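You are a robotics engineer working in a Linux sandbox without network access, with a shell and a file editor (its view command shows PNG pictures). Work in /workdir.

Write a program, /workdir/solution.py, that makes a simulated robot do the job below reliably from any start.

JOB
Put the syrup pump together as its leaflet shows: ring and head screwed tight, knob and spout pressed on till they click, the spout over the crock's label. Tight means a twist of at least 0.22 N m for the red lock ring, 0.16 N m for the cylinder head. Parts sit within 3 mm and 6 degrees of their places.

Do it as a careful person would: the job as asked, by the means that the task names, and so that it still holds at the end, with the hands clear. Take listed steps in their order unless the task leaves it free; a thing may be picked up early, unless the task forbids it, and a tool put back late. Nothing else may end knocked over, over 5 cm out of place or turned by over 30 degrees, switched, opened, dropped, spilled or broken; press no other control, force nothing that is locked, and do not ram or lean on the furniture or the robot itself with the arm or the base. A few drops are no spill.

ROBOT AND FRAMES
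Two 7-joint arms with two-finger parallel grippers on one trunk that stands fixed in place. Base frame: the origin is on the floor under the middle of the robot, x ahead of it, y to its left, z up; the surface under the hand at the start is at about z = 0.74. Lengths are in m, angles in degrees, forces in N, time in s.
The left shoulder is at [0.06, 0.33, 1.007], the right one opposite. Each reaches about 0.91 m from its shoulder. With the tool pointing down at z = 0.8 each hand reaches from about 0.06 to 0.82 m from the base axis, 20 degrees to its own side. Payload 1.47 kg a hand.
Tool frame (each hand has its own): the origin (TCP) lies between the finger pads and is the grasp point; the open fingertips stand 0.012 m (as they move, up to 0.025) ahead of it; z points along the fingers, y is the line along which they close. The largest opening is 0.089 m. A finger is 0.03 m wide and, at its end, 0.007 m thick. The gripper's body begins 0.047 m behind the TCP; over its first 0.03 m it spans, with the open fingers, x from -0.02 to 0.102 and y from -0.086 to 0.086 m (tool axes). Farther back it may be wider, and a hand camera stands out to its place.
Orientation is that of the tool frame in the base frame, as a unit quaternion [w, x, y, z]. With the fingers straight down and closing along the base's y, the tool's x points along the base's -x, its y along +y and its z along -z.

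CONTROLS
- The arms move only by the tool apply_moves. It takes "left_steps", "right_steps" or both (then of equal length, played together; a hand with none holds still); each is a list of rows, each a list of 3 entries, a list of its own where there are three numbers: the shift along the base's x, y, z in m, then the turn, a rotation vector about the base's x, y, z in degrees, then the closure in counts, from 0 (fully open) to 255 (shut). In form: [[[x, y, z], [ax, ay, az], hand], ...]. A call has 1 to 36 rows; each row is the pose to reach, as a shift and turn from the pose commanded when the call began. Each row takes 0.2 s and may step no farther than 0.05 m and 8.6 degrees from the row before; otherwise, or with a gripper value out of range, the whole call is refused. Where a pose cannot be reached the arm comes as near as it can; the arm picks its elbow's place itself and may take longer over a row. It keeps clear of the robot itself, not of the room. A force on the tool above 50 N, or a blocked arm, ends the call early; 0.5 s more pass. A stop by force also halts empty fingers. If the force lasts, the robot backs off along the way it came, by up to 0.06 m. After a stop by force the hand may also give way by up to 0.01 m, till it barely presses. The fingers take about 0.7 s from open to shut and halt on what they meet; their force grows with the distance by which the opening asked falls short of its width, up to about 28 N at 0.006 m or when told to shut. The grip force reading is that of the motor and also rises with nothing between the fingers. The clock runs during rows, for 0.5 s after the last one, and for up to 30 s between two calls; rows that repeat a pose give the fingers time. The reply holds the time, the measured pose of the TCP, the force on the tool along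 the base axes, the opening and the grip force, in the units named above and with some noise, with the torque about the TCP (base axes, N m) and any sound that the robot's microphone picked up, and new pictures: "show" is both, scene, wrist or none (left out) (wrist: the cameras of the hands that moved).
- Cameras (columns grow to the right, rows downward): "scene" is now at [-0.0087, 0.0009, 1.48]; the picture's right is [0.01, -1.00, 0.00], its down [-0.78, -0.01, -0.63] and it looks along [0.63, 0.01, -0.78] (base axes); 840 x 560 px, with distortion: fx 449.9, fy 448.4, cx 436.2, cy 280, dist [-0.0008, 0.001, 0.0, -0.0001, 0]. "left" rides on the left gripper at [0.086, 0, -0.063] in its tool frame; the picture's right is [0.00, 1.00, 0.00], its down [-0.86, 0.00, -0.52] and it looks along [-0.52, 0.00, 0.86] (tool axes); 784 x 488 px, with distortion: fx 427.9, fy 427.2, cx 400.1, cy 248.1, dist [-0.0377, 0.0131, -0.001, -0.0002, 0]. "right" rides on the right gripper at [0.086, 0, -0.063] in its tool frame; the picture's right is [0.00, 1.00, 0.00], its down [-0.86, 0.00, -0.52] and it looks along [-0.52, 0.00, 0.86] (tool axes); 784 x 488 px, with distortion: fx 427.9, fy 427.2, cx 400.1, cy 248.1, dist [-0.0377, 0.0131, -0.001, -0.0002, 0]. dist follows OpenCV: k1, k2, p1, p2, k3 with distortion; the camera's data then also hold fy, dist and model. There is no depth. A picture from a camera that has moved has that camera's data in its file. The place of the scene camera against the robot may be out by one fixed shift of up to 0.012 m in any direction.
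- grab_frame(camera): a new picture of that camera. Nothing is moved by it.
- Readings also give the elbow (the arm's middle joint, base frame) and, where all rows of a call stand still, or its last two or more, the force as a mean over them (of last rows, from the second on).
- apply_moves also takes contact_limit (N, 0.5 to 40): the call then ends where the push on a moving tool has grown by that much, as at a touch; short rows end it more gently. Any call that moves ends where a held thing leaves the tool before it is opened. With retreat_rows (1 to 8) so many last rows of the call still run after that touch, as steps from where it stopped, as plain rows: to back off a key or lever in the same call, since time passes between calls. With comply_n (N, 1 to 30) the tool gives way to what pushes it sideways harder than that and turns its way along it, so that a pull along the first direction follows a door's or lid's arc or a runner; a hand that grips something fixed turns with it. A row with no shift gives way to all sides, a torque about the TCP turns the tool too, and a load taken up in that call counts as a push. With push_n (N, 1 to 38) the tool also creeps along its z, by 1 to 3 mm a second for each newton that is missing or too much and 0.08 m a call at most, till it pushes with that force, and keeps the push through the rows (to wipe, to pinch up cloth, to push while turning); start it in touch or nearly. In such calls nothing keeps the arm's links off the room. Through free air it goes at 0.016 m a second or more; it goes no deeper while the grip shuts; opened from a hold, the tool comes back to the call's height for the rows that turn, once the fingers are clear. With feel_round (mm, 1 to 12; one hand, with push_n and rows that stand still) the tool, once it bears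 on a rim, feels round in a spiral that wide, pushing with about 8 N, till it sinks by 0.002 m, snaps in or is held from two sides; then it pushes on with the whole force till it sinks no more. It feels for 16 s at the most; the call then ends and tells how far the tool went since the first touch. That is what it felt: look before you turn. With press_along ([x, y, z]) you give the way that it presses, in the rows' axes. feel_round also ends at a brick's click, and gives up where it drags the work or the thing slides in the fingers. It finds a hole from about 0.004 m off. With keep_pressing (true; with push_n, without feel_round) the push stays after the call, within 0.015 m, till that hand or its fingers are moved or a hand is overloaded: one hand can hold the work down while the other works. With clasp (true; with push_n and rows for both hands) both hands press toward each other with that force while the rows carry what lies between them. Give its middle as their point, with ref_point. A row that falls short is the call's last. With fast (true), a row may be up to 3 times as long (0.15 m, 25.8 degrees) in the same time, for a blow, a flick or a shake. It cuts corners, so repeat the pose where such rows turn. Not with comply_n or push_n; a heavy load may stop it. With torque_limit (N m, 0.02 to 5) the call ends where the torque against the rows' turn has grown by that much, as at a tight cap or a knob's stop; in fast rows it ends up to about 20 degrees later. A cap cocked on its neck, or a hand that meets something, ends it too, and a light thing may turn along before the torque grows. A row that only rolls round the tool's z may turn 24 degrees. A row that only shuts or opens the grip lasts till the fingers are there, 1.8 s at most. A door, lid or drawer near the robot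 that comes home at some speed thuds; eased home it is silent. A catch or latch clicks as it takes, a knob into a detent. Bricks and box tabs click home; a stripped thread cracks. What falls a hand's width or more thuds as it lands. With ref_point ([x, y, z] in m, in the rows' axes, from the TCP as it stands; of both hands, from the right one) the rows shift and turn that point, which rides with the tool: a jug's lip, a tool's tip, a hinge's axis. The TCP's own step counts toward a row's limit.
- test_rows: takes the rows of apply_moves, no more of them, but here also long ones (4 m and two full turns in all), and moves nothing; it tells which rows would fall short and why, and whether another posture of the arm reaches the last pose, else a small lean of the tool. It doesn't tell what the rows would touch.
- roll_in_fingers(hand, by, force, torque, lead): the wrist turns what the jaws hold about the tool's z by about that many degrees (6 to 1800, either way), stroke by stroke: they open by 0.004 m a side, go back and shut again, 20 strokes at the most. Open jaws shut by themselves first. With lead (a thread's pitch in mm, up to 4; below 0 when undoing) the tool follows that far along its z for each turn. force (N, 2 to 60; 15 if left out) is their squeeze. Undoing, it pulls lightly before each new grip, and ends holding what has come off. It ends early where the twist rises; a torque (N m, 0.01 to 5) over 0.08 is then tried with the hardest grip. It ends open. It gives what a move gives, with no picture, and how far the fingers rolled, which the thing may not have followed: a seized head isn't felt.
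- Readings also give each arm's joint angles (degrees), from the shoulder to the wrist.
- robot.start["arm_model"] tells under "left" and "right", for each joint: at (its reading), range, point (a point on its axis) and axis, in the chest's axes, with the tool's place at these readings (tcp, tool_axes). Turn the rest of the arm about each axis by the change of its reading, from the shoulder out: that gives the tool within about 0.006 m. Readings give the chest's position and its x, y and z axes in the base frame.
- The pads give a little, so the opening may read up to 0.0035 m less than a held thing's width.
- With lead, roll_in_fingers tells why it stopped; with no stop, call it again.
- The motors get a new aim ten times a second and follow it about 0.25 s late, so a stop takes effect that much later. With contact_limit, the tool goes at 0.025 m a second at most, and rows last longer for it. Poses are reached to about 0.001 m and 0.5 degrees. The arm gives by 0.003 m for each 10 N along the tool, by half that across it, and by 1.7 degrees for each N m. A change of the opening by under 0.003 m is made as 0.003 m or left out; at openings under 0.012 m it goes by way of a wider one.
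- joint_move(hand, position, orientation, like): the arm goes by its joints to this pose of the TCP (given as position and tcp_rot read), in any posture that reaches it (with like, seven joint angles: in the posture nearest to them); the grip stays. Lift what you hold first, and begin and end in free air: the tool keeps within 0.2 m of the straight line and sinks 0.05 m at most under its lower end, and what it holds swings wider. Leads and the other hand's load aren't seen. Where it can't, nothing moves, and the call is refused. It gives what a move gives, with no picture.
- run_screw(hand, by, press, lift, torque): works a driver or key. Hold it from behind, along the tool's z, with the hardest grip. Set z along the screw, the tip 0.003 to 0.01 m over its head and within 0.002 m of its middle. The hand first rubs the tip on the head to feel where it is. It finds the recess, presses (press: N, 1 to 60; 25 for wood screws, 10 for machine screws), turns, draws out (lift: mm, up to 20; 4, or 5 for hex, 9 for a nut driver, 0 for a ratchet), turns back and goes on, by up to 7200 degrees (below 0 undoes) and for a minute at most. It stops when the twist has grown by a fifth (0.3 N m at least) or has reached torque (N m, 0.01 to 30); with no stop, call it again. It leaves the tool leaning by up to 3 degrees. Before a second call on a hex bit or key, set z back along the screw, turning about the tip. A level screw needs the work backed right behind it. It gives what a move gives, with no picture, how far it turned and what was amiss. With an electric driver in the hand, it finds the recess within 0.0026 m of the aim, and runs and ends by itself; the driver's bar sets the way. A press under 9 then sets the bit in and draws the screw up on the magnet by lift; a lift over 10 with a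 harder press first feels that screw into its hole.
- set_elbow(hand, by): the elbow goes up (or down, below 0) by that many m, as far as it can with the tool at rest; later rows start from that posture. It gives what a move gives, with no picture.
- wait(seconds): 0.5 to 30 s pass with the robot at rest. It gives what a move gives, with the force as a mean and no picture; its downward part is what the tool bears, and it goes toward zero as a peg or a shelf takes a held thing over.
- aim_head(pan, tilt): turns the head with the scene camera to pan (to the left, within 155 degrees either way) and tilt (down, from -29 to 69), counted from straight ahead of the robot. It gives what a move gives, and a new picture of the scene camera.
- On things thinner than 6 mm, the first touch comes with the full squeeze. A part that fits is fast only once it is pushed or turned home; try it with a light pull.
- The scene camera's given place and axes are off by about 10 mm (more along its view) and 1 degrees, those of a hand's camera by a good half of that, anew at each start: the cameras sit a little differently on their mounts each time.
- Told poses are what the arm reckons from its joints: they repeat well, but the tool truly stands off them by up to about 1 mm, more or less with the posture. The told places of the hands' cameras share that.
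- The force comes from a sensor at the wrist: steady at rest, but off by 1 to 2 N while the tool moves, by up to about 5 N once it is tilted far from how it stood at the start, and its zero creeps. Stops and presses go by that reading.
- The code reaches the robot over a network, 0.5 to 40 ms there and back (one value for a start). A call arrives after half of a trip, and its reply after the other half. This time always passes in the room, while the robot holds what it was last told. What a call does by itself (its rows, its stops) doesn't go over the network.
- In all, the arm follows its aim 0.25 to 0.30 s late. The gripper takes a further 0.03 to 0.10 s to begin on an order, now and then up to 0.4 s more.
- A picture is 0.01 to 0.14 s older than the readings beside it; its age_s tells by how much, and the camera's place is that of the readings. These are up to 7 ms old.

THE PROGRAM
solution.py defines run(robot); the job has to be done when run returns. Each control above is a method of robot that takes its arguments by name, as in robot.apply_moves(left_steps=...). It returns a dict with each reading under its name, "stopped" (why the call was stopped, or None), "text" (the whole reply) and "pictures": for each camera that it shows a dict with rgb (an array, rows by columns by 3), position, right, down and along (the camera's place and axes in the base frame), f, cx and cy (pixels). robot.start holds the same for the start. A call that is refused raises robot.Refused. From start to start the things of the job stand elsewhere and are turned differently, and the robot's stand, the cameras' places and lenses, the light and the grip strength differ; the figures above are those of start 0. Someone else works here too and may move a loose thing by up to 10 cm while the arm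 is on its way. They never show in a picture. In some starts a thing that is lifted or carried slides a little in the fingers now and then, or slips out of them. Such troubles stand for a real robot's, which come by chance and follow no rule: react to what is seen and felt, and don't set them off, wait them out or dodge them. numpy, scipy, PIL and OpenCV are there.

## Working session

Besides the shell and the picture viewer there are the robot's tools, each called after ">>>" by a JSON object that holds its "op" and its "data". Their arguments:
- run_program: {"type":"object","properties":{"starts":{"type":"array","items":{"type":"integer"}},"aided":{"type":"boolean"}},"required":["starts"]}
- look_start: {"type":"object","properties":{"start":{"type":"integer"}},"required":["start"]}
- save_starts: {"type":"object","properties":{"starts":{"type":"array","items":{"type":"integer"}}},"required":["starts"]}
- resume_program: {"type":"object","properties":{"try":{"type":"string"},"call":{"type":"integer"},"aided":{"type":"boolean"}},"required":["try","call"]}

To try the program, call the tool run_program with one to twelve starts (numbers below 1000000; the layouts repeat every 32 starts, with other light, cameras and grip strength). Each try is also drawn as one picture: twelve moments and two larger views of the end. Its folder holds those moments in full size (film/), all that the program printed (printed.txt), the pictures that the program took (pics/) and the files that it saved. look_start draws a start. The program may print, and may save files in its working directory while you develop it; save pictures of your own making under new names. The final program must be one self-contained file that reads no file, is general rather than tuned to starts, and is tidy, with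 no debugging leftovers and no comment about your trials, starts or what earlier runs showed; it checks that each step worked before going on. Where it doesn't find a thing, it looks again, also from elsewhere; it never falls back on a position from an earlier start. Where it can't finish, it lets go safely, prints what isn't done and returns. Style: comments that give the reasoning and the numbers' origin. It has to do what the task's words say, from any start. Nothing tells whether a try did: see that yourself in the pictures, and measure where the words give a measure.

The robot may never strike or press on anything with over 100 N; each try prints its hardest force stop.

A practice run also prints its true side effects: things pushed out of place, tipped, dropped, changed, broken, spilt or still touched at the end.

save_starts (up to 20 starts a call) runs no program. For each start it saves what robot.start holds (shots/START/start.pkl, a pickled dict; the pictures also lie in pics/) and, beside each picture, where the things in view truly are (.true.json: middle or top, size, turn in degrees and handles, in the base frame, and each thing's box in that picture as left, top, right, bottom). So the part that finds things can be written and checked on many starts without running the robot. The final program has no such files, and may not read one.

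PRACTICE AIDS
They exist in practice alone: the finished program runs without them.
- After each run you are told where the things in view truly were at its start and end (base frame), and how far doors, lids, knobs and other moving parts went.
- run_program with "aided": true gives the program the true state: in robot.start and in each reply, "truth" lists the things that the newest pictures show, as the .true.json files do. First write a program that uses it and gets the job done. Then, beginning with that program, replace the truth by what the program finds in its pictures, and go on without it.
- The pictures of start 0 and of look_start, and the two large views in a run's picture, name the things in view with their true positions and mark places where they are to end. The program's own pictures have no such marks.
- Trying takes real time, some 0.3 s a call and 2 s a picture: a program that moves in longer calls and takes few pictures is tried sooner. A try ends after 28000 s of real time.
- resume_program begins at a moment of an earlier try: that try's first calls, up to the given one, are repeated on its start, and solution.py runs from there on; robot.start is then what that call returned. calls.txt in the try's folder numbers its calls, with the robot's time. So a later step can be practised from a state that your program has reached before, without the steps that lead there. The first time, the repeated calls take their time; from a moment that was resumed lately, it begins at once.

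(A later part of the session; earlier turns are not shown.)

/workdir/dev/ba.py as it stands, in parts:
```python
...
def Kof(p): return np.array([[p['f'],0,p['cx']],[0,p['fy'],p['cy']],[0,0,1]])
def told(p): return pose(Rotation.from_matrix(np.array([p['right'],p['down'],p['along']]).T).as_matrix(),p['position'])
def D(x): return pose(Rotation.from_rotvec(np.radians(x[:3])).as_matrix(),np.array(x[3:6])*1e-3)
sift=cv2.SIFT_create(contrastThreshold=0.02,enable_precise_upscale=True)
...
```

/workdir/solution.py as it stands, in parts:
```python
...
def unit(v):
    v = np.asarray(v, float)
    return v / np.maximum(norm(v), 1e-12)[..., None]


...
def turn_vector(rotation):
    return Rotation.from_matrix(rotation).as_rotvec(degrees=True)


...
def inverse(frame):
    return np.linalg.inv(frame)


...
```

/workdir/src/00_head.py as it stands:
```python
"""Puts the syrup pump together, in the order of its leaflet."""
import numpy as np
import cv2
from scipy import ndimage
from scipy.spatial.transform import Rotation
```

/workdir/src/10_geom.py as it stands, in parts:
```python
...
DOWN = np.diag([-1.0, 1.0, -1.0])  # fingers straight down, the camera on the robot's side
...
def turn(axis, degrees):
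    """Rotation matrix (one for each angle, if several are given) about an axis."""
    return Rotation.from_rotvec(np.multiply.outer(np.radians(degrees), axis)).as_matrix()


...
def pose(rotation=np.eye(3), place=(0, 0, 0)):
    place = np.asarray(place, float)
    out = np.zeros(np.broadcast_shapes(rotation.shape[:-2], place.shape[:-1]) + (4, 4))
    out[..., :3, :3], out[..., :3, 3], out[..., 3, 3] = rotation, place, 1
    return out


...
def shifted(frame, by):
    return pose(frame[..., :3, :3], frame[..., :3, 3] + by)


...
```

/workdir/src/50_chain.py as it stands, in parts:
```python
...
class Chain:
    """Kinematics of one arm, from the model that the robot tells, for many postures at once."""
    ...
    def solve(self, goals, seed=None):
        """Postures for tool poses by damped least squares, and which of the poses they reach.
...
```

View /workdir/dev/a.png

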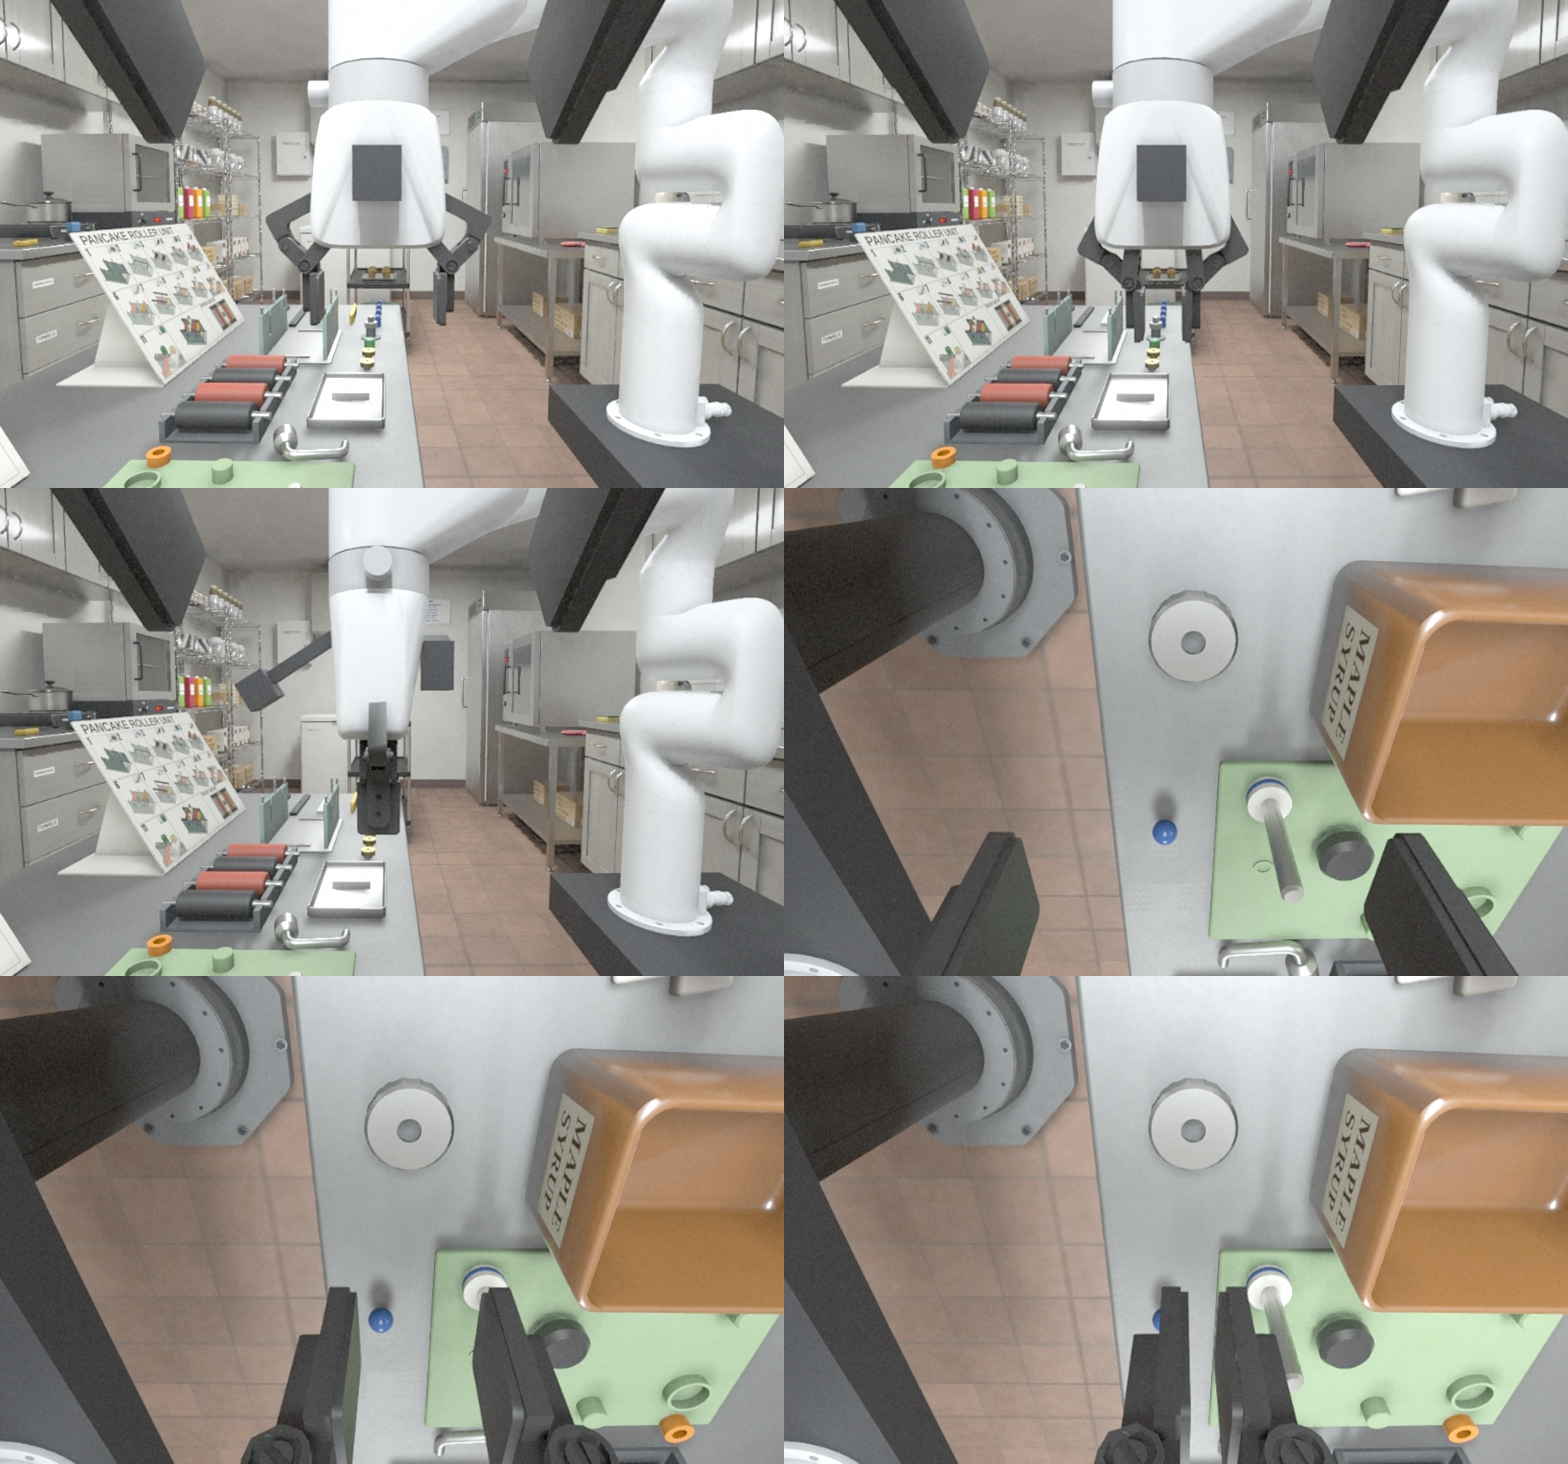

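```bash
cd /workdir; python3 - <<'E'
import json,collections,numpy as np,pickle
TR={}
for s in range(32):
    seen={}
    for c in ['scene','left','right']:
        for t in json.load(open(f'shots/{s}/pics/000_{c}.true.json'))['things']:
            seen[(t['name'],tuple(t['centre']))]=t
    TR[s]=list(seen.values())
    cr=[t for t in TR[s] if t['name']=='syrup crock'][0]
    odd=[(t['name'].split()[-1],t['tilt'],t['centre'][:2]) for t in TR[s] if t['tilt']>3 and 'roller' not in t['name']]
    far=[(t['name'].split()[-1],t['centre'][:2],round(d,3)) for t in TR[s] for d in [min(np.hypot(t['centre'][0]-.06,t['centre'][1]-y) for y in(.33,-.33))] if d>0.715 and 'roller' not in t['name']]
    print(s,cr['centre'][:2],odd,'FAR' if far else '',[(a,b,float(c)) for a,b,c in far] or '')
pickle.dump(TR,open('dev/truth.pkl','wb'))
rel=np.array([np.array(t['centre'])-[u for u in TR[s] if u['name']=='syrup crock'][0]['centre'] for s in TR for t in TR[s] if not any(k in t['name'] for k in('roller','pan'))])
print(rel.min(0),rel.max(0))
E
cat > dev/explore3.py <<'E'
import time, pickle
CAM=pose(Rotation.from_matrix(np.array([[0,1,0],[-0.857,0,-0.515],[-0.515,0,0.857]]).T).as_matrix(),[0.086,0,-0.063])
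def view(t,dist,yaw,pitch,roll=0):
    R=turn(Z,yaw)@turn(Y,31-pitch)@DOWN@turn(CAM[:3,2],roll)
    c=np.array(t)-dist*R@CAM[:3,2]
    return pose(R,c-R@CAM[:3,3])
def run(robot):
    s=robot.start; out=open('log.txt','w')
    chest=pose(np.array(s['chest axes']).T,s['chest position'])
    ch={h:Chain(s['arm_model'][h],chest) for h in ('left','right')}
    log=[]; last=[s]
    def jm(h,T):
        q,ok=ch[h].solve(T[None])
        if not ok[0]: print('no ik',h,T[:3,3].round(3),q.round(),file=out); return False
        try:
            r=robot.joint_move(hand=h,position=T[:3,3].tolist(),orientation=Rotation.from_matrix(T[:3,:3]).as_quat(scalar_first=True).tolist(),like=q[0].tolist())
        except robot.Refused as e:
            print('refused',h,T[:3,3].round(3),q.round(),e,file=out); return False
        last[0]=r
        return True
    def snap(h,tag):
        last[0]=robot.wait(seconds=0.5)
        r=robot.grab_frame(camera=h)
        log.append(dict(hand=h,tag=tag,pic=r['pictures'][h],truth=r['truth'],read={k:v for k,v in last[0].items() if k not in('pictures','text','arm_model','truth')}))
    def grip(h,c):
        last[0]=r=robot.apply_moves(**{h+'_steps':[[[0,0,0],[0,0,0],c]]*2})
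    def up(h):
        d=max(1.0-last[0][h+'_position'][2],0.001); n=int(d/0.04)+1
        last[0]=robot.apply_moves(**{h+'_steps':[[[-0.3*d*(i+1)/n,0,d*(i+1)/n],[0,0,0],0] for i in range(n)]})
    park={'left':pose(turn(Z,-60)@DOWN,[0.3,0.5,1.08]),'right':pose(turn(Z,60)@DOWN,[0.3,-0.5,1.08])}
    jm('right',park['right']); jm('left',park['left']); snap('scene','scene')
    things={(t['name'],tuple(t['centre'])):t for t in log[0]['truth']+s['truth']}
    crock=np.array([c for (n,c) in things if n=='syrup crock'][0])
    for h,sg in (('left',1),('right',-1)):
        P=[crock[0]-0.08,crock[1]+sg*0.07,0.94]
        az=np.degrees(np.arctan2(P[1]-sg*.33,P[0]-.06))
        jm(h,pose(turn(Z,az-20)@DOWN,P[:2]+[1.0])); jm(h,pose(turn(Z,az-20)@DOWN,P)); snap(h,'ring')
        for i in range(8):
            last[0]=robot.apply_moves(**{h+'_steps':[[[0,0,0],[0,0,-8*(k+1)],0] for k in range(5)]}); snap(h,'ring')
        jm(h,pose(turn(Z,az+20)@DOWN,[crock[0]-0.19,crock[1]+sg*0.07,0.94]))
        for c in (0,100,200,0):
            grip(h,c); snap(h,'finger')
        up(h)
        for dx,dy,yaw,pitch in [(0.03,0.2,60,25),(0.1,0.12,10,31),(-0.02,0.17,-50,25),(0.08,0.08,-90,31),(-0.1,0.12,-130,20)]:
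            for k in range(6):
                if jm(h,view([crock[0]+dx-0.02*k,crock[1]+sg*dy,0.74],0.36,sg*(yaw-4*k),pitch)): snap(h,'survey'); break
        for (n,c),t in things.items():
            if not any(k in n for k in('pump','ring','head','plunger','collar','ball','crock')): continue
            if (c[1]>0.02)!=(sg>0): continue
            big=n in('syrup crock','pump body','crock cover')
            got=0
            for yaw in (-45,45,0,-90,90,-20,20):
                for pitch in (31,45):
                    T=view(c,0.24,yaw,pitch)
                    if T[2,3]<0.90: T=shifted(T,-(0.90-T[2,3])/abs((T@CAM)[2,2])*(T@CAM)[:3,2])
                    if ch[h].solve(T[None])[1][0]: break
                else: continue
                up(h)
                jm(h,shifted(T,[-0.03,0,0.05]))
                if jm(h,T): snap(h,n); got+=1
                if got==(1 if 'ball' in n else 2): break
        up(h); jm(h,park[h])
    pickle.dump(log,open('log.pkl','wb'))
E
cat src/00_head.py src/10_geom.py src/50_chain.py dev/explore3.py > solution.py; df -h . | tail -1
```

```text
0 [0.62, 0.049] [('plunger', 5, [0.512, -0.048]), ('spout', 90, [0.535, -0.257])] FAR [('collar', [0.752, 0.01], 0.762)]
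1 [0.54, -0.002] [('spout', 108, [0.366, -0.123])]  
2 [0.518, -0.029] [('spout', 108, [0.686, -0.113])]  
3 [0.59, 0.149] [] FAR [('spring', [0.736, -0.051], 0.731), ('knob', [0.718, 0.012], 0.731)]
4 [0.613, 0.067] [('collar', 32, [0.523, -0.235]), ('spout', 108, [0.442, -0.121])] FAR [('ball', [0.796, 0.056], 0.785), ('collar', [0.746, 0.044], 0.743)]
5 [0.57, 0.01] []  
6 [0.59, 0.16] [('plunger', 6, [0.468, 0.051])] FAR [('spring', [0.78, -0.05], 0.773)]
7 [0.563, 0.098] [] FAR [('ball', [0.783, -0.164], 0.742)]
8 [0.659, 0.147] [('spring', 54, [0.764, -0.162])] FAR [('spring', [0.764, -0.162], 0.724), ('plunger', [0.785, 0.138], 0.75)]
9 [0.57, 0.073] []  
10 [0.632, 0.062] [('knob', 7, [0.527, -0.082])] FAR [('ball', [0.724, -0.021], 0.732), ('collar', [0.804, -0.121], 0.773)]
11 [0.557, 0.07] [('spring', 90, [0.421, -0.264]), ('spout', 108, [0.736, -0.195])]  
12 [0.424, 0.056] [('plunger', 61, [0.476, -0.274]), ('collar', 29, [0.248, -0.048]), ('spout', 108, [0.686, -0.184])]  
13 [0.727, 0.153] [('spout', 108, [0.634, -0.155])] FAR [('ball', [0.733, 0.042], 0.732), ('collar', [0.856, 0.193], 0.808), ('knob', [0.87, 0.044], 0.859), ('board', [0.715, -0.03], 0.72)]
14 [0.526, 0.05] [('plunger', 51, [0.587, -0.286]), ('knob', 54, [0.363, -0.174])]  
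15 [0.663, 0.099] [('plunger', 5, [0.516, -0.096])] FAR [('collar', [0.748, -0.066], 0.737)]
16 [0.517, -0.048] [('spout', 108, [0.661, -0.342])]  
17 [0.497, 0.113] [('spout', 112, [0.49, -0.216])]  
18 [0.567, 0.072] [('spring', 90, [0.723, -0.266]), ('plunger', 24, [0.562, -0.002]), ('collar', 22, [0.468, -0.241])]  
19 [0.586, 0.121] [] FAR [('ball', [0.721, 0.03], 0.726)]
20 [0.635, -0.039] [('plunger', 97, [0.433, -0.187]), ('spout', 108, [0.453, -0.291])] FAR [('spring', [0.781, -0.251], 0.725)]
21 [0.56, 0.094] []  
22 [0.631, 0.092] [('spout', 108, [0.482, 0.053])] FAR [('ball', [0.739, -0.084], 0.722), ('ball', [0.87, -0.117], 0.838), ('spring', [0.791, 0.132], 0.757)]
23 [0.492, 0.12] [('spout', 108, [0.695, -0.157])]  
24 [0.57, 0.16] [('spout', 108, [0.721, 0.054])] FAR [('spout', [0.721, 0.054], 0.716)]
25 [0.622, 0.059] [] FAR [('ball', [0.789, 0.079], 0.771), ('spring', [0.74, -0.089], 0.721), ('collar', [0.892, -0.117], 0.859)]
26 [0.61, 0.05] [('spout', 108, [0.428, -0.035])] FAR [('ball', [0.723, -0.046], 0.721)]
27 [0.694, -0.036] [('spring', 47, [0.64, -0.368])]  
28 [0.68, 0.002] [] FAR [('collar', [0.836, -0.263], 0.779), ('knob', [0.897, -0.149], 0.856)]
29 [0.668, 0.002] [('collar', 35, [0.51, -0.076]), ('knob', 52, [0.713, -0.292]), ('spout', 108, [0.376, -0.131])]  
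30 [0.57, 0.11] [('spring', 90, [0.408, -0.184]), ('knob', 90, [0.723, 0.03]), ('spout', 108, [0.416, 0.087])] FAR [('knob', [0.723, 0.03], 0.728)]
31 [0.444, 0.15] [] FAR [('ball', [0.711, -0.01], 0.725)]
[-0.292 -0.338 -0.044] [0.27  0.355 0.014]
/dev/vda        252G  1.7G   80G   3% /
```

>>> {"op": "run_program", "data": {"starts": [12,14,18,29,30,13,20,27], "aided": true}}

```text
start 12: the program ran to its end; ended at 344 s after 240 calls; force stops 0; side effects: none; picture: runs/006_start12/film.png
truly, at the start (base frame, m): syrup crock middle [0.424, 0.056, 0.79], turned -90.0 degrees; pump body middle [0.43, 0.202, 0.804], turned -88.0 degrees; crock cover middle [0.46, 0.328, 0.748], turned -95.0 degrees; large valve ball middle [0.273, 0.137, 0.749], turned 62.0 degrees; small valve ball middle [0.468, -0.111, 0.754], turned 143.0 degrees; pump spring middle [0.564, 0.159, 0.775], turned -15.0 degrees; plunger middle [0.476, -0.274, 0.774], turned 174.0 degrees; portion collar middle [0.319, -0.214, 0.754], turned 91.0 degrees; portion collar middle [0.248, -0.048, 0.752], turned -36.0 degrees; red lock ring middle [0.285, 0.206, 0.746], turned -90.0 degrees; cylinder head middle [0.291, 0.347, 0.748], turned 7.0 degrees; pump knob middle [0.584, 0.03, 0.753], turned 83.0 degrees; pump spout middle [0.686, -0.184, 0.752], turned 163.0 degrees; drying board middle [0.388, -0.121, 0.754], turned -91.0 degrees; black roller middle [0.475, -0.306, 0.765], turned -90.0 degrees; red roller middle [0.475, -0.367, 0.765], turned -90.0 degrees
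truly, at the end (base frame, m): syrup crock middle [0.424, 0.056, 0.79], turned -90.0 degrees; pump body middle [0.43, 0.202, 0.804], turned -88.0 degrees; crock cover middle [0.46, 0.328, 0.748], turned -95.0 degrees; large valve ball middle [0.273, 0.137, 0.749], turned 62.0 degrees; small valve ball middle [0.468, -0.111, 0.754], turned 143.0 degrees; pump spring middle [0.564, 0.159, 0.775], turned -15.0 degrees; plunger middle [0.476, -0.274, 0.774], turned 174.0 degrees; portion collar middle [0.319, -0.214, 0.754], turned 91.0 degrees; portion collar middle [0.248, -0.048, 0.752], turned -36.0 degrees; red lock ring middle [0.285, 0.206, 0.746], turned -90.0 degrees; cylinder head middle [0.291, 0.347, 0.748], turned 7.0 degrees; pump knob middle [0.584, 0.03, 0.753], turned 83.0 degrees; pump spout middle [0.686, -0.184, 0.752], turned 163.0 degrees; brass thumb nut middle [0.28, -0.542, 0.748], turned -90.0 degrees; brass thumb nut middle [0.28, -0.604, 0.748], turned -90.0 degrees; black thumb nut middle [0.415, 0.712, 0.822], turned -90.0 degrees

start 14: the program ran to its end; ended at 347 s after 242 calls; force stops 0; side effects: none; picture: runs/006_start14/film.png
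truly, at the start (base frame, m): syrup crock middle [0.526, 0.05, 0.79], turned -95.0 degrees; pump body middle [0.504, 0.183, 0.804], turned -98.0 degrees; crock cover middle [0.612, 0.335, 0.748], turned -88.0 degrees; large valve ball middle [0.404, 0.01, 0.749], turned -26.0 degrees; small valve ball middle [0.658, 0.114, 0.746], turned -95.0 degrees; pump spring middle [0.536, -0.121, 0.783], turned -132.0 degrees; plunger middle [0.587, -0.286, 0.78], turned 40.0 degrees; portion collar middle [0.703, -0.229, 0.746], turned 179.0 degrees; portion collar middle [0.334, 0.025, 0.746], turned -62.0 degrees; red lock ring middle [0.472, 0.382, 0.746], turned 10.0 degrees; cylinder head middle [0.373, 0.214, 0.748], turned 1.0 degrees; pump knob middle [0.363, -0.174, 0.757], turned -78.0 degrees; pump spout middle [0.491, -0.195, 0.775], turned -90.0 degrees; drying board middle [0.515, -0.13, 0.754], turned -90.0 degrees; black roller middle [0.575, -0.305, 0.765], turned -90.0 degrees; crumb pan middle [0.4, -0.4, 0.749], turned -90.0 degrees
truly, at the end (base frame, m): syrup crock middle [0.526, 0.05, 0.79], turned -95.0 degrees; pump body middle [0.504, 0.183, 0.804], turned -98.0 degrees; crock cover middle [0.612, 0.335, 0.748], turned -88.0 degrees; large valve ball middle [0.404, 0.01, 0.749], turned -26.0 degrees; small valve ball middle [0.658, 0.114, 0.746], turned -95.0 degrees; pump spring middle [0.536, -0.121, 0.783], turned -132.0 degrees; plunger middle [0.587, -0.286, 0.78], turned 40.0 degrees; portion collar middle [0.703, -0.229, 0.746], turned 179.0 degrees; portion collar middle [0.334, 0.025, 0.746], turned -62.0 degrees; red lock ring middle [0.472, 0.382, 0.746], turned 10.0 degrees; cylinder head middle [0.373, 0.214, 0.748], turned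 1.0 degrees; pump knob middle [0.363, -0.174, 0.757], turned -78.0 degrees; pump spout middle [0.491, -0.195, 0.775], turned -90.0 degrees; brass thumb nut middle [0.38, -0.542, 0.748], turned -90.0 degrees; brass thumb nut middle [0.38, -0.604, 0.748], turned -90.0 degrees; crumb pan middle [0.4, -0.4, 0.749], turned -90.0 degrees

start 18: the program ran to its end; ended at 316 s after 231 calls; force stops 0; side effects: none; picture: runs/006_start18/film.png
truly, at the start (base frame, m): syrup crock middle [0.567, 0.072, 0.79], turned -94.0 degrees; pump body middle [0.648, 0.205, 0.804], turned -91.0 degrees; crock cover middle [0.664, 0.347, 0.748], turned -85.0 degrees; large valve ball middle [0.454, 0.177, 0.749], turned -38.0 degrees; small valve ball middle [0.596, -0.087, 0.754], turned -121.0 degrees; pump spring middle [0.723, -0.266, 0.754], turned -173.0 degrees; plunger middle [0.562, -0.002, 0.79], turned 167.0 degrees; portion collar middle [0.468, -0.241, 0.75], turned 132.0 degrees; red lock ring middle [0.393, 0.086, 0.746], turned -42.0 degrees; cylinder head middle [0.503, 0.265, 0.748], turned -102.0 degrees; pump knob middle [0.388, -0.017, 0.753], turned 39.0 degrees; pump spout middle [0.562, -0.19, 0.775], turned -87.0 degrees; drying board middle [0.582, -0.124, 0.754], turned -87.0 degrees; crumb pan middle [0.45, -0.4, 0.749], turned -90.0 degrees; black roller middle [0.625, -0.305, 0.765], turned -90.0 degrees
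truly, at the end (base frame, m): syrup crock middle [0.567, 0.072, 0.79], turned -94.0 degrees; pump body middle [0.648, 0.205, 0.804], turned -91.0 degrees; crock cover middle [0.664, 0.347, 0.748], turned -85.0 degrees; large valve ball middle [0.454, 0.177, 0.749], turned -38.0 degrees; small valve ball middle [0.596, -0.087, 0.754], turned -121.0 degrees; pump spring middle [0.723, -0.266, 0.754], turned -173.0 degrees; plunger middle [0.562, -0.002, 0.79], turned 167.0 degrees; portion collar middle [0.468, -0.241, 0.75], turned 132.0 degrees; portion collar middle [0.687, 0.051, 0.746], turned 96.0 degrees; red lock ring middle [0.393, 0.086, 0.746], turned -42.0 degrees; cylinder head middle [0.503, 0.265, 0.748], turned -102.0 degrees; pump knob middle [0.388, -0.017, 0.753], turned 39.0 degrees; pump spout middle [0.562, -0.19, 0.775], turned -87.0 degrees; brass thumb nut middle [0.43, -0.542, 0.748], turned -90.0 degrees; brass thumb nut middle [0.43, -0.604, 0.748], turned -90.0 degrees; crumb pan middle [0.45, -0.4, 0.749], turned -90.0 degrees

start 29: the program ran to its end; ended at 342 s after 242 calls; force stops 0; side effects: none; picture: runs/006_start29/film.png
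truly, at the start (base frame, m): syrup crock middle [0.668, 0.002, 0.79], turned -86.0 degrees; pump body middle [0.563, 0.132, 0.804], turned -95.0 degrees; crock cover middle [0.636, 0.281, 0.748], turned -104.0 degrees; large valve ball middle [0.513, 0.013, 0.749], turned -97.0 degrees; small valve ball middle [0.698, -0.115, 0.754], turned 125.0 degrees; pump spring middle [0.69, -0.212, 0.783], turned 0.0 degrees; plunger middle [0.482, -0.32, 0.787], turned 21.0 degrees; portion collar middle [0.451, 0.148, 0.746], turned -7.0 degrees; portion collar middle [0.51, -0.076, 0.752], turned -76.0 degrees; red lock ring middle [0.423, -0.019, 0.746], turned 126.0 degrees; cylinder head middle [0.453, 0.292, 0.748], turned -29.0 degrees; pump knob middle [0.713, -0.292, 0.757], turned -98.0 degrees; pump spout middle [0.376, -0.131, 0.752], turned 17.0 degrees; drying board middle [0.565, -0.18, 0.754], turned -90.0 degrees; crumb pan middle [0.45, -0.45, 0.749], turned -90.0 degrees; black roller middle [0.625, -0.355, 0.765], turned -90.0 degrees
truly, at the end (base frame, m): syrup crock middle [0.668, 0.002, 0.79], turned -86.0 degrees; pump body middle [0.563, 0.132, 0.804], turned -95.0 degrees; crock cover middle [0.636, 0.281, 0.748], turned -104.0 degrees; large valve ball middle [0.513, 0.013, 0.749], turned -97.0 degrees; small valve ball middle [0.698, -0.115, 0.754], turned 125.0 degrees; pump spring middle [0.69, -0.212, 0.783], turned 0.0 degrees; plunger middle [0.482, -0.32, 0.787], turned 21.0 degrees; portion collar middle [0.451, 0.148, 0.746], turned -7.0 degrees; portion collar middle [0.51, -0.076, 0.752], turned -76.0 degrees; red lock ring middle [0.423, -0.019, 0.746], turned 126.0 degrees; cylinder head middle [0.453, 0.292, 0.748], turned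 -29.0 degrees; pump knob middle [0.713, -0.292, 0.757], turned -98.0 degrees; pump spout middle [0.376, -0.131, 0.752], turned 17.0 degrees; brass thumb nut middle [0.43, -0.592, 0.748], turned -90.0 degrees; crumb pan middle [0.45, -0.45, 0.749], turned -90.0 degrees; brass thumb nut middle [0.43, -0.654, 0.748], turned -90.0 degrees

start 30: the program ran to its end; ended at 350 s after 241 calls; force stops 0; side effects: none; picture: runs/006_start30/film.png
truly, at the start (base frame, m): syrup crock middle [0.57, 0.11, 0.79], turned -90.0 degrees; pump body middle [0.581, 0.226, 0.804], turned -91.0 degrees; crock cover middle [0.645, 0.387, 0.748], turned -89.0 degrees; large valve ball middle [0.385, 0.177, 0.749], turned 38.0 degrees; small valve ball middle [0.701, 0.208, 0.746], turned -3.0 degrees; pump spring middle [0.408, -0.184, 0.754], turned 92.0 degrees; plunger middle [0.522, -0.19, 0.795], turned -35.0 degrees; portion collar middle [0.599, -0.01, 0.754], turned 144.0 degrees; portion collar middle [0.599, -0.075, 0.754], turned -166.0 degrees; red lock ring middle [0.386, -0.096, 0.746], turned 162.0 degrees; cylinder head middle [0.48, 0.389, 0.748], turned -45.0 degrees; pump knob middle [0.723, 0.03, 0.76], turned 2.0 degrees; pump spout middle [0.416, 0.087, 0.752], turned 98.0 degrees; drying board middle [0.577, -0.098, 0.754], turned -89.0 degrees; crumb pan middle [0.45, -0.35, 0.749], turned -90.0 degrees; black roller middle [0.625, -0.255, 0.765], turned -90.0 degrees
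truly, at the end (base frame, m): syrup crock middle [0.57, 0.11, 0.79], turned -90.0 degrees; pump body middle [0.581, 0.226, 0.804], turned -91.0 degrees; crock cover middle [0.645, 0.387, 0.748], turned -89.0 degrees; large valve ball middle [0.385, 0.177, 0.749], turned 38.0 degrees; small valve ball middle [0.701, 0.208, 0.746], turned -3.0 degrees; pump spring middle [0.408, -0.184, 0.754], turned 92.0 degrees; plunger middle [0.522, -0.19, 0.795], turned -35.0 degrees; portion collar middle [0.599, -0.01, 0.754], turned 144.0 degrees; portion collar middle [0.599, -0.075, 0.754], turned -166.0 degrees; red lock ring middle [0.386, -0.096, 0.746], turned 162.0 degrees; cylinder head middle [0.48, 0.389, 0.748], turned -45.0 degrees; pump knob middle [0.723, 0.03, 0.76], turned 2.0 degrees; pump spout middle [0.416, 0.087, 0.752], turned 98.0 degrees; brass thumb nut middle [0.43, -0.492, 0.748], turned -90.0 degrees; brass thumb nut middle [0.43, -0.554, 0.748], turned -90.0 degrees; green nozzle cap middle [0.43, -0.616, 0.75], turned -90.0 degrees

start 13: the program ran to its end; ended at 321 s after 227 calls; force stops 0; side effects: none; picture: runs/006_start13/film.png
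truly, at the start (base frame, m): syrup crock middle [0.727, 0.153, 0.79], turned -87.0 degrees; pump body middle [0.704, 0.278, 0.804], turned -93.0 degrees; crock cover middle [0.719, 0.444, 0.748], turned -117.0 degrees; large valve ball middle [0.586, 0.274, 0.749], turned 97.0 degrees; small valve ball middle [0.733, 0.042, 0.754], turned -63.0 degrees; pump spring middle [0.66, 0.025, 0.783], turned 138.0 degrees; plunger middle [0.549, -0.147, 0.787], turned 9.0 degrees; portion collar middle [0.566, 0.147, 0.746], turned -7.0 degrees; portion collar middle [0.856, 0.193, 0.746], turned -145.0 degrees; red lock ring middle [0.531, 0.284, 0.746], turned -3.0 degrees; cylinder head middle [0.553, 0.362, 0.748], turned -18.0 degrees; pump knob middle [0.87, 0.044, 0.753], turned 81.0 degrees; pump spout middle [0.634, -0.155, 0.752], turned 91.0 degrees; crumb pan middle [0.6, -0.3, 0.749], turned -90.0 degrees; drying board middle [0.715, -0.03, 0.754], turned -90.0 degrees; black roller middle [0.775, -0.205, 0.765], turned -90.0 degrees
truly, at the end (base frame, m): syrup crock middle [0.727, 0.153, 0.79], turned -87.0 degrees; pump body middle [0.704, 0.278, 0.804], turned -93.0 degrees; crock cover middle [0.719, 0.444, 0.748], turned -117.0 degrees; large valve ball middle [0.586, 0.274, 0.749], turned 97.0 degrees; pump spring middle [0.66, 0.025, 0.783], turned 138.0 degrees; plunger middle [0.549, -0.147, 0.787], turned 9.0 degrees; portion collar middle [0.566, 0.147, 0.746], turned -7.0 degrees; red lock ring middle [0.531, 0.284, 0.746], turned -3.0 degrees; cylinder head middle [0.553, 0.362, 0.748], turned -18.0 degrees; pump knob middle [0.87, 0.044, 0.753], turned 81.0 degrees; pump spout middle [0.634, -0.155, 0.752], turned 91.0 degrees; brass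 thumb nut middle [0.58, -0.504, 0.748], turned -90.0 degrees; green nozzle cap middle [0.58, -0.566, 0.75], turned -90.0 degrees; brass thumb nut middle [0.58, -0.442, 0.748], turned -90.0 degrees; batter nozzle middle [0.58, -0.635, 0.769], turned -90.0 degrees

start 20: the program ran to its end; ended at 342 s after 241 calls; force stops 0; side effects: none; picture: runs/006_start20/film.png
truly, at the start (base frame, m): syrup crock middle [0.635, -0.039, 0.79], turned 89.0 degrees; pump body middle [0.69, 0.087, 0.804], turned -103.0 degrees; crock cover middle [0.639, 0.262, 0.748], turned -101.0 degrees; large valve ball middle [0.521, -0.226, 0.757], turned 108.0 degrees; small valve ball middle [0.644, -0.248, 0.754], turned 90.0 degrees; pump spring middle [0.781, -0.251, 0.783], turned -106.0 degrees; plunger middle [0.433, -0.187, 0.75], turned -73.0 degrees; portion collar middle [0.523, 0.08, 0.746], turned 105.0 degrees; portion collar middle [0.715, -0.162, 0.754], turned -149.0 degrees; red lock ring middle [0.463, -0.041, 0.746], turned 50.0 degrees; cylinder head middle [0.461, 0.196, 0.748], turned -78.0 degrees; pump knob middle [0.473, -0.369, 0.753], turned 85.0 degrees; pump spout middle [0.453, -0.291, 0.752], turned -84.0 degrees; crumb pan middle [0.5, -0.5, 0.749], turned -90.0 degrees; black roller middle [0.675, -0.405, 0.765], turned -90.0 degrees; red roller middle [0.675, -0.467, 0.765], turned -90.0 degrees
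truly, at the end (base frame, m): syrup crock middle [0.635, -0.039, 0.79], turned 89.0 degrees; pump body middle [0.69, 0.087, 0.804], turned -103.0 degrees; crock cover middle [0.639, 0.262, 0.748], turned -101.0 degrees; large valve ball middle [0.521, -0.226, 0.757], turned 108.0 degrees; small valve ball middle [0.644, -0.248, 0.754], turned 90.0 degrees; pump spring middle [0.781, -0.251, 0.783], turned -106.0 degrees; plunger middle [0.433, -0.187, 0.75], turned -73.0 degrees; portion collar middle [0.523, 0.08, 0.746], turned 105.0 degrees; portion collar middle [0.715, -0.162, 0.754], turned -149.0 degrees; red lock ring middle [0.463, -0.041, 0.746], turned 50.0 degrees; cylinder head middle [0.461, 0.196, 0.748], turned -78.0 degrees; pump knob middle [0.473, -0.369, 0.753], turned 85.0 degrees; pump spout middle [0.453, -0.291, 0.752], turned -84.0 degrees; crumb pan middle [0.5, -0.5, 0.749], turned -90.0 degrees; brass thumb nut middle [0.48, -0.642, 0.748], turned -90.0 degrees; black thumb nut middle [0.615, 0.612, 0.822], turned -90.0 degrees

start 27: the program ran to its end; ended at 355 s after 242 calls; force stops 0; side effects: none; picture: runs/006_start27/film.png
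truly, at the start (base frame, m): syrup crock middle [0.694, -0.036, 0.79], turned -98.0 degrees; pump body middle [0.63, 0.095, 0.804], turned -93.0 degrees; crock cover middle [0.693, 0.225, 0.748], turned -93.0 degrees; large valve ball middle [0.561, -0.097, 0.749], turned 162.0 degrees; small valve ball middle [0.489, -0.066, 0.746], turned -169.0 degrees; pump spring middle [0.64, -0.368, 0.774], turned -88.0 degrees; plunger middle [0.634, -0.17, 0.795], turned -124.0 degrees; portion collar middle [0.546, -0.021, 0.746], turned 142.0 degrees; portion collar middle [0.431, -0.127, 0.746], turned -112.0 degrees; red lock ring middle [0.482, 0.113, 0.746], turned 135.0 degrees; cylinder head middle [0.509, 0.278, 0.748], turned 64.0 degrees; pump knob middle [0.613, -0.239, 0.761], turned 115.0 degrees; pump spout middle [0.591, -0.295, 0.775], turned -90.0 degrees; drying board middle [0.615, -0.23, 0.754], turned -90.0 degrees; crumb pan middle [0.5, -0.5, 0.749], turned -90.0 degrees; black roller middle [0.675, -0.406, 0.765], turned -90.0 degrees
truly, at the end (base frame, m): syrup crock middle [0.694, -0.036, 0.79], turned -98.0 degrees; pump body middle [0.63, 0.095, 0.804], turned -93.0 degrees; crock cover middle [0.693, 0.225, 0.748], turned -93.0 degrees; large valve ball middle [0.561, -0.097, 0.749], turned 162.0 degrees; small valve ball middle [0.489, -0.066, 0.746], turned -169.0 degrees; pump spring middle [0.64, -0.368, 0.774], turned -88.0 degrees; plunger middle [0.634, -0.17, 0.795], turned -124.0 degrees; portion collar middle [0.546, -0.021, 0.746], turned 142.0 degrees; portion collar middle [0.431, -0.127, 0.746], turned -112.0 degrees; red lock ring middle [0.482, 0.113, 0.746], turned 135.0 degrees; cylinder head middle [0.509, 0.278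, 0.748], turned 64.0 degrees; pump knob middle [0.613, -0.239, 0.761], turned 115.0 degrees; pump spout middle [0.591, -0.295, 0.775], turned -90.0 degrees; crumb pan middle [0.5, -0.5, 0.749], turned -90.0 degrees; brass thumb nut middle [0.48, -0.642, 0.748], turned -90.0 degrees; black thumb nut middle [0.615, 0.612, 0.822], turned -90.0 degrees
```

```bash
cd /workdir; ls runs; cat runs/006*/log.txt | cut -c1-200 | grep -v "no ik" | head
```

```text
002_start1
004_start0
005_start0
005_start4
006_start12
006_start13
006_start14
006_start18
006_start20
006_start27
006_start29
006_start30
refused right [0.537 0.083 0.94 ] [[ 41.  34.  -0.  75.  -0.  71. 166.]] it found no way there; nothing moved
```

```bash
cd /workdir
cat > dev/ring.py <<'E'
exec(open('dev/ba.py').read().split("if __name__")[0])
import glob
CAM=pose(Rotation.from_matrix(np.array([[0,1,0],[-0.857,0,-0.515],[-0.515,0,0.857]]).T).as_matrix(),[0.086,0,-0.063])
def toolpose(e): h=e['hand']; return pose(Rotation.from_quat(e['read'][h+'_tcp_rot'],scalar_first=True).as_matrix(),e['read'][h+'_position'])
def ringcal(pics):
    F=[]
    for p in pics:
        g=cv2.cvtColor(p['rgb'],cv2.COLOR_RGB2GRAY); m=np.full(g.shape,255,np.uint8); m[320:,:280]=0; m[320:,540:]=0
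        k,d=sift.detectAndCompute(g,m)
        n=cv2.undistortPoints(np.array([a.pt for a in k])[:,None],Kof(p),p['dist'])[:,0]
        F.append((np.c_[n,np.ones(len(n))],d,told(p)@inverse(CAM)))
    M=[]
    for i in range(len(F)):
        for j in range(i):
            m=[a for a,b in cv2.BFMatcher().knnMatch(F[i][1],F[j][1],k=2) if a.distance<0.65*b.distance]
            if len(m)>8: M.append([i,j,F[i][0][[a.queryIdx for a in m]],F[j][0][[a.trainIdx for a in m]]])
    def res(x):
        out=[]; C=D([x[0],x[1],0,x[2],x[3],0])@CAM
        for i,j,a,b in M:
            T=inverse(F[i][2]@C)@F[j][2]@C; t=unit(T[:3,3]); E=np.cross(t,T[:3,:3].T).T
            l1=b@E.T; l2=a@E
            out.append(430*(a*l1).sum(1)/np.sqrt((l1[:,:2]**2).sum(1)+(l2[:,:2]**2).sum(1)))
        return np.r_[np.concatenate(out),x[2]*0.1]
    x=np.zeros(4)
    for fs in (4,1,0.3): x=least_squares(res,x,loss='cauchy',f_scale=fs).x
    r=res(x); return x,len(r),np.median(abs(r))
if __name__=='__main__':
  out={}
  for run in sorted(glob.glob('runs/006*')):
    log=pickle.load(open(run+'/log.pkl','rb'))
    for h in('left','right'):
        es=[e for e in log if e['hand']==h]
        Cs=np.array([inverse(toolpose(e))@told(e['pic']) for e in es])
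        pics=[e['pic'] for e in es if e['tag']=='ring']
        x,n,m=ringcal(pics); a=ringcal(pics[:5])[0]; b=ringcal(pics[4:])[0]
        out[run,h]=x
        print(run[9:],h,(Cs[:,:3,3].mean(0)*1e3).round(2),turn_vector(Cs[:,:3,:3]@CAM[:3,:3].T).mean(0).round(3),'|',x.round(2),n,round(m,2),(a-b).round(2))
  pickle.dump(out,open('dev/ring.pkl','wb'))
E
python3 dev/ring.py
python3 - <<'E'
import pickle,cv2,numpy as np
ims=[]
for s,n in [(12,'plunger'),(14,'plunger'),(14,'pump knob'),(18,'plunger'),(18,'pump spring'),(29,'pump knob'),(30,'pump knob'),(30,'pump spring'),(20,'plunger'),(27,'pump spring'),(27,'pump spout'),(29,'pump spout')]:
    log=pickle.load(open(f'/workdir/runs/006_start{s}/log.pkl','rb'))
    e=[e for e in log if e['tag']==n][0]
    ims.append(e['pic']['rgb'][::-1,::-1,::-1][80:400,190:580])
cv2.imwrite('/workdir/dev/a.png',np.vstack([np.hstack(ims[i:i+4]) for i in (0,4,8)]))
E
```

```text
start12 left [ 85.57   0.1  -62.2 ] [-0.038 -0.12   0.026] | [ 0.06  0.22 25.12 -0.06] 720 4.37 [-0.02 -0.09 -1.54 -0.28]
start12 right [ 87.66  -0.28 -64.67] [-0.028 -0.167  0.018] | [ 1.25 -0.79  0.13  7.76] 307 8.9 [ 2.53 -1.54  0.63 11.19]
start13 left [ 8.552e+01  8.000e-02 -6.216e+01] [-0.03  -0.145  0.037] | [ 0.24 -0.52 14.71 -2.02] 600 6.34 [ 0.03  0.01 -3.16  0.36]
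start13 right [ 87.6   -0.22 -64.73] [ 0.008 -0.133  0.047] | [0. 0. 0. 0.] 3598 0.29 [-0.14 -0.07  0.39 -5.3 ]
start14 left [ 8.547e+01  7.000e-02 -6.222e+01] [-0.007 -0.161  0.078] | [-0.24 -0.13  0.75 -0.35] 520 7.7 [-0.3  -0.37 -0.73 -1.13]
start14 right [ 87.67  -0.18 -64.67] [-0.013 -0.168  0.06 ] | [0.87 0.22 0.4  1.35] 269 1.87 [ 0.75 -0.43  0.3   2.97]
start18 left [ 8.549e+01  3.000e-02 -6.219e+01] [ 0.01  -0.157 -0.028] | [ 0.28 -0.36  0.83  2.76] 562 7.26 [0.06 0.29 0.28 0.53]
start18 right [ 87.67  -0.12 -64.64] [ 0.024 -0.16  -0.064] | [ 0.51  0.17 -0.23 -1.05] 176 5.84 [ 0.43 -0.66  0.12  2.43]
start20 left [ 8.553e+01  5.000e-02 -6.221e+01] [-0.015 -0.124 -0.022] | [ 0.41 -0.08 27.93 -5.18] 282 2.01 [1.61 0.53 0.53 6.49]
start20 right [ 87.63  -0.22 -64.67] [-0.048 -0.143 -0.001] | [0.23 0.   0.8  0.36] 408 3.23 [ 0.   -0.36 -0.29  0.35]
start27 left [ 85.48   0.13 -62.32] [ 0.005 -0.118 -0.07 ] | [  0.33   0.23 -28.08   4.55] 679 8.39 [ 0.02 -0.16  0.59  0.08]
start27 right [ 87.62  -0.18 -64.71] [ 0.003 -0.121 -0.062] | [-0.57 -0.16  0.72 -3.63] 283 1.28 [ 0.03 -0.01 -0.28  0.25]
start29 left [ 8.555e+01  7.000e-02 -6.223e+01] [ 0.018 -0.134  0.033] | [-0.04 -0.01  1.28  0.28] 759 11.08 [-0.87 -0.52 -0.67 -3.63]
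start29 right [ 87.62  -0.24 -64.74] [ 0.042 -0.139  0.041] | [ 0.04 -0.36  2.51 -2.41] 368 1.54 [ 0.2  -0.24  1.1   0.9 ]
start30 left [ 8.551e+01  7.000e-02 -6.218e+01] [ 0.001 -0.169  0.078] | [ 0.11 -0.07  0.83 -3.45] 280 2.52 [-0.13  0.31  0.92 -1.08]
start30 right [ 87.67  -0.2  -64.66] [ 0.014 -0.167  0.096] | [-2.000e-02  3.900e-01  2.723e+01  5.460e+00] 434 1.96 [-0.65 -0.08  0.64 -2.75]
```

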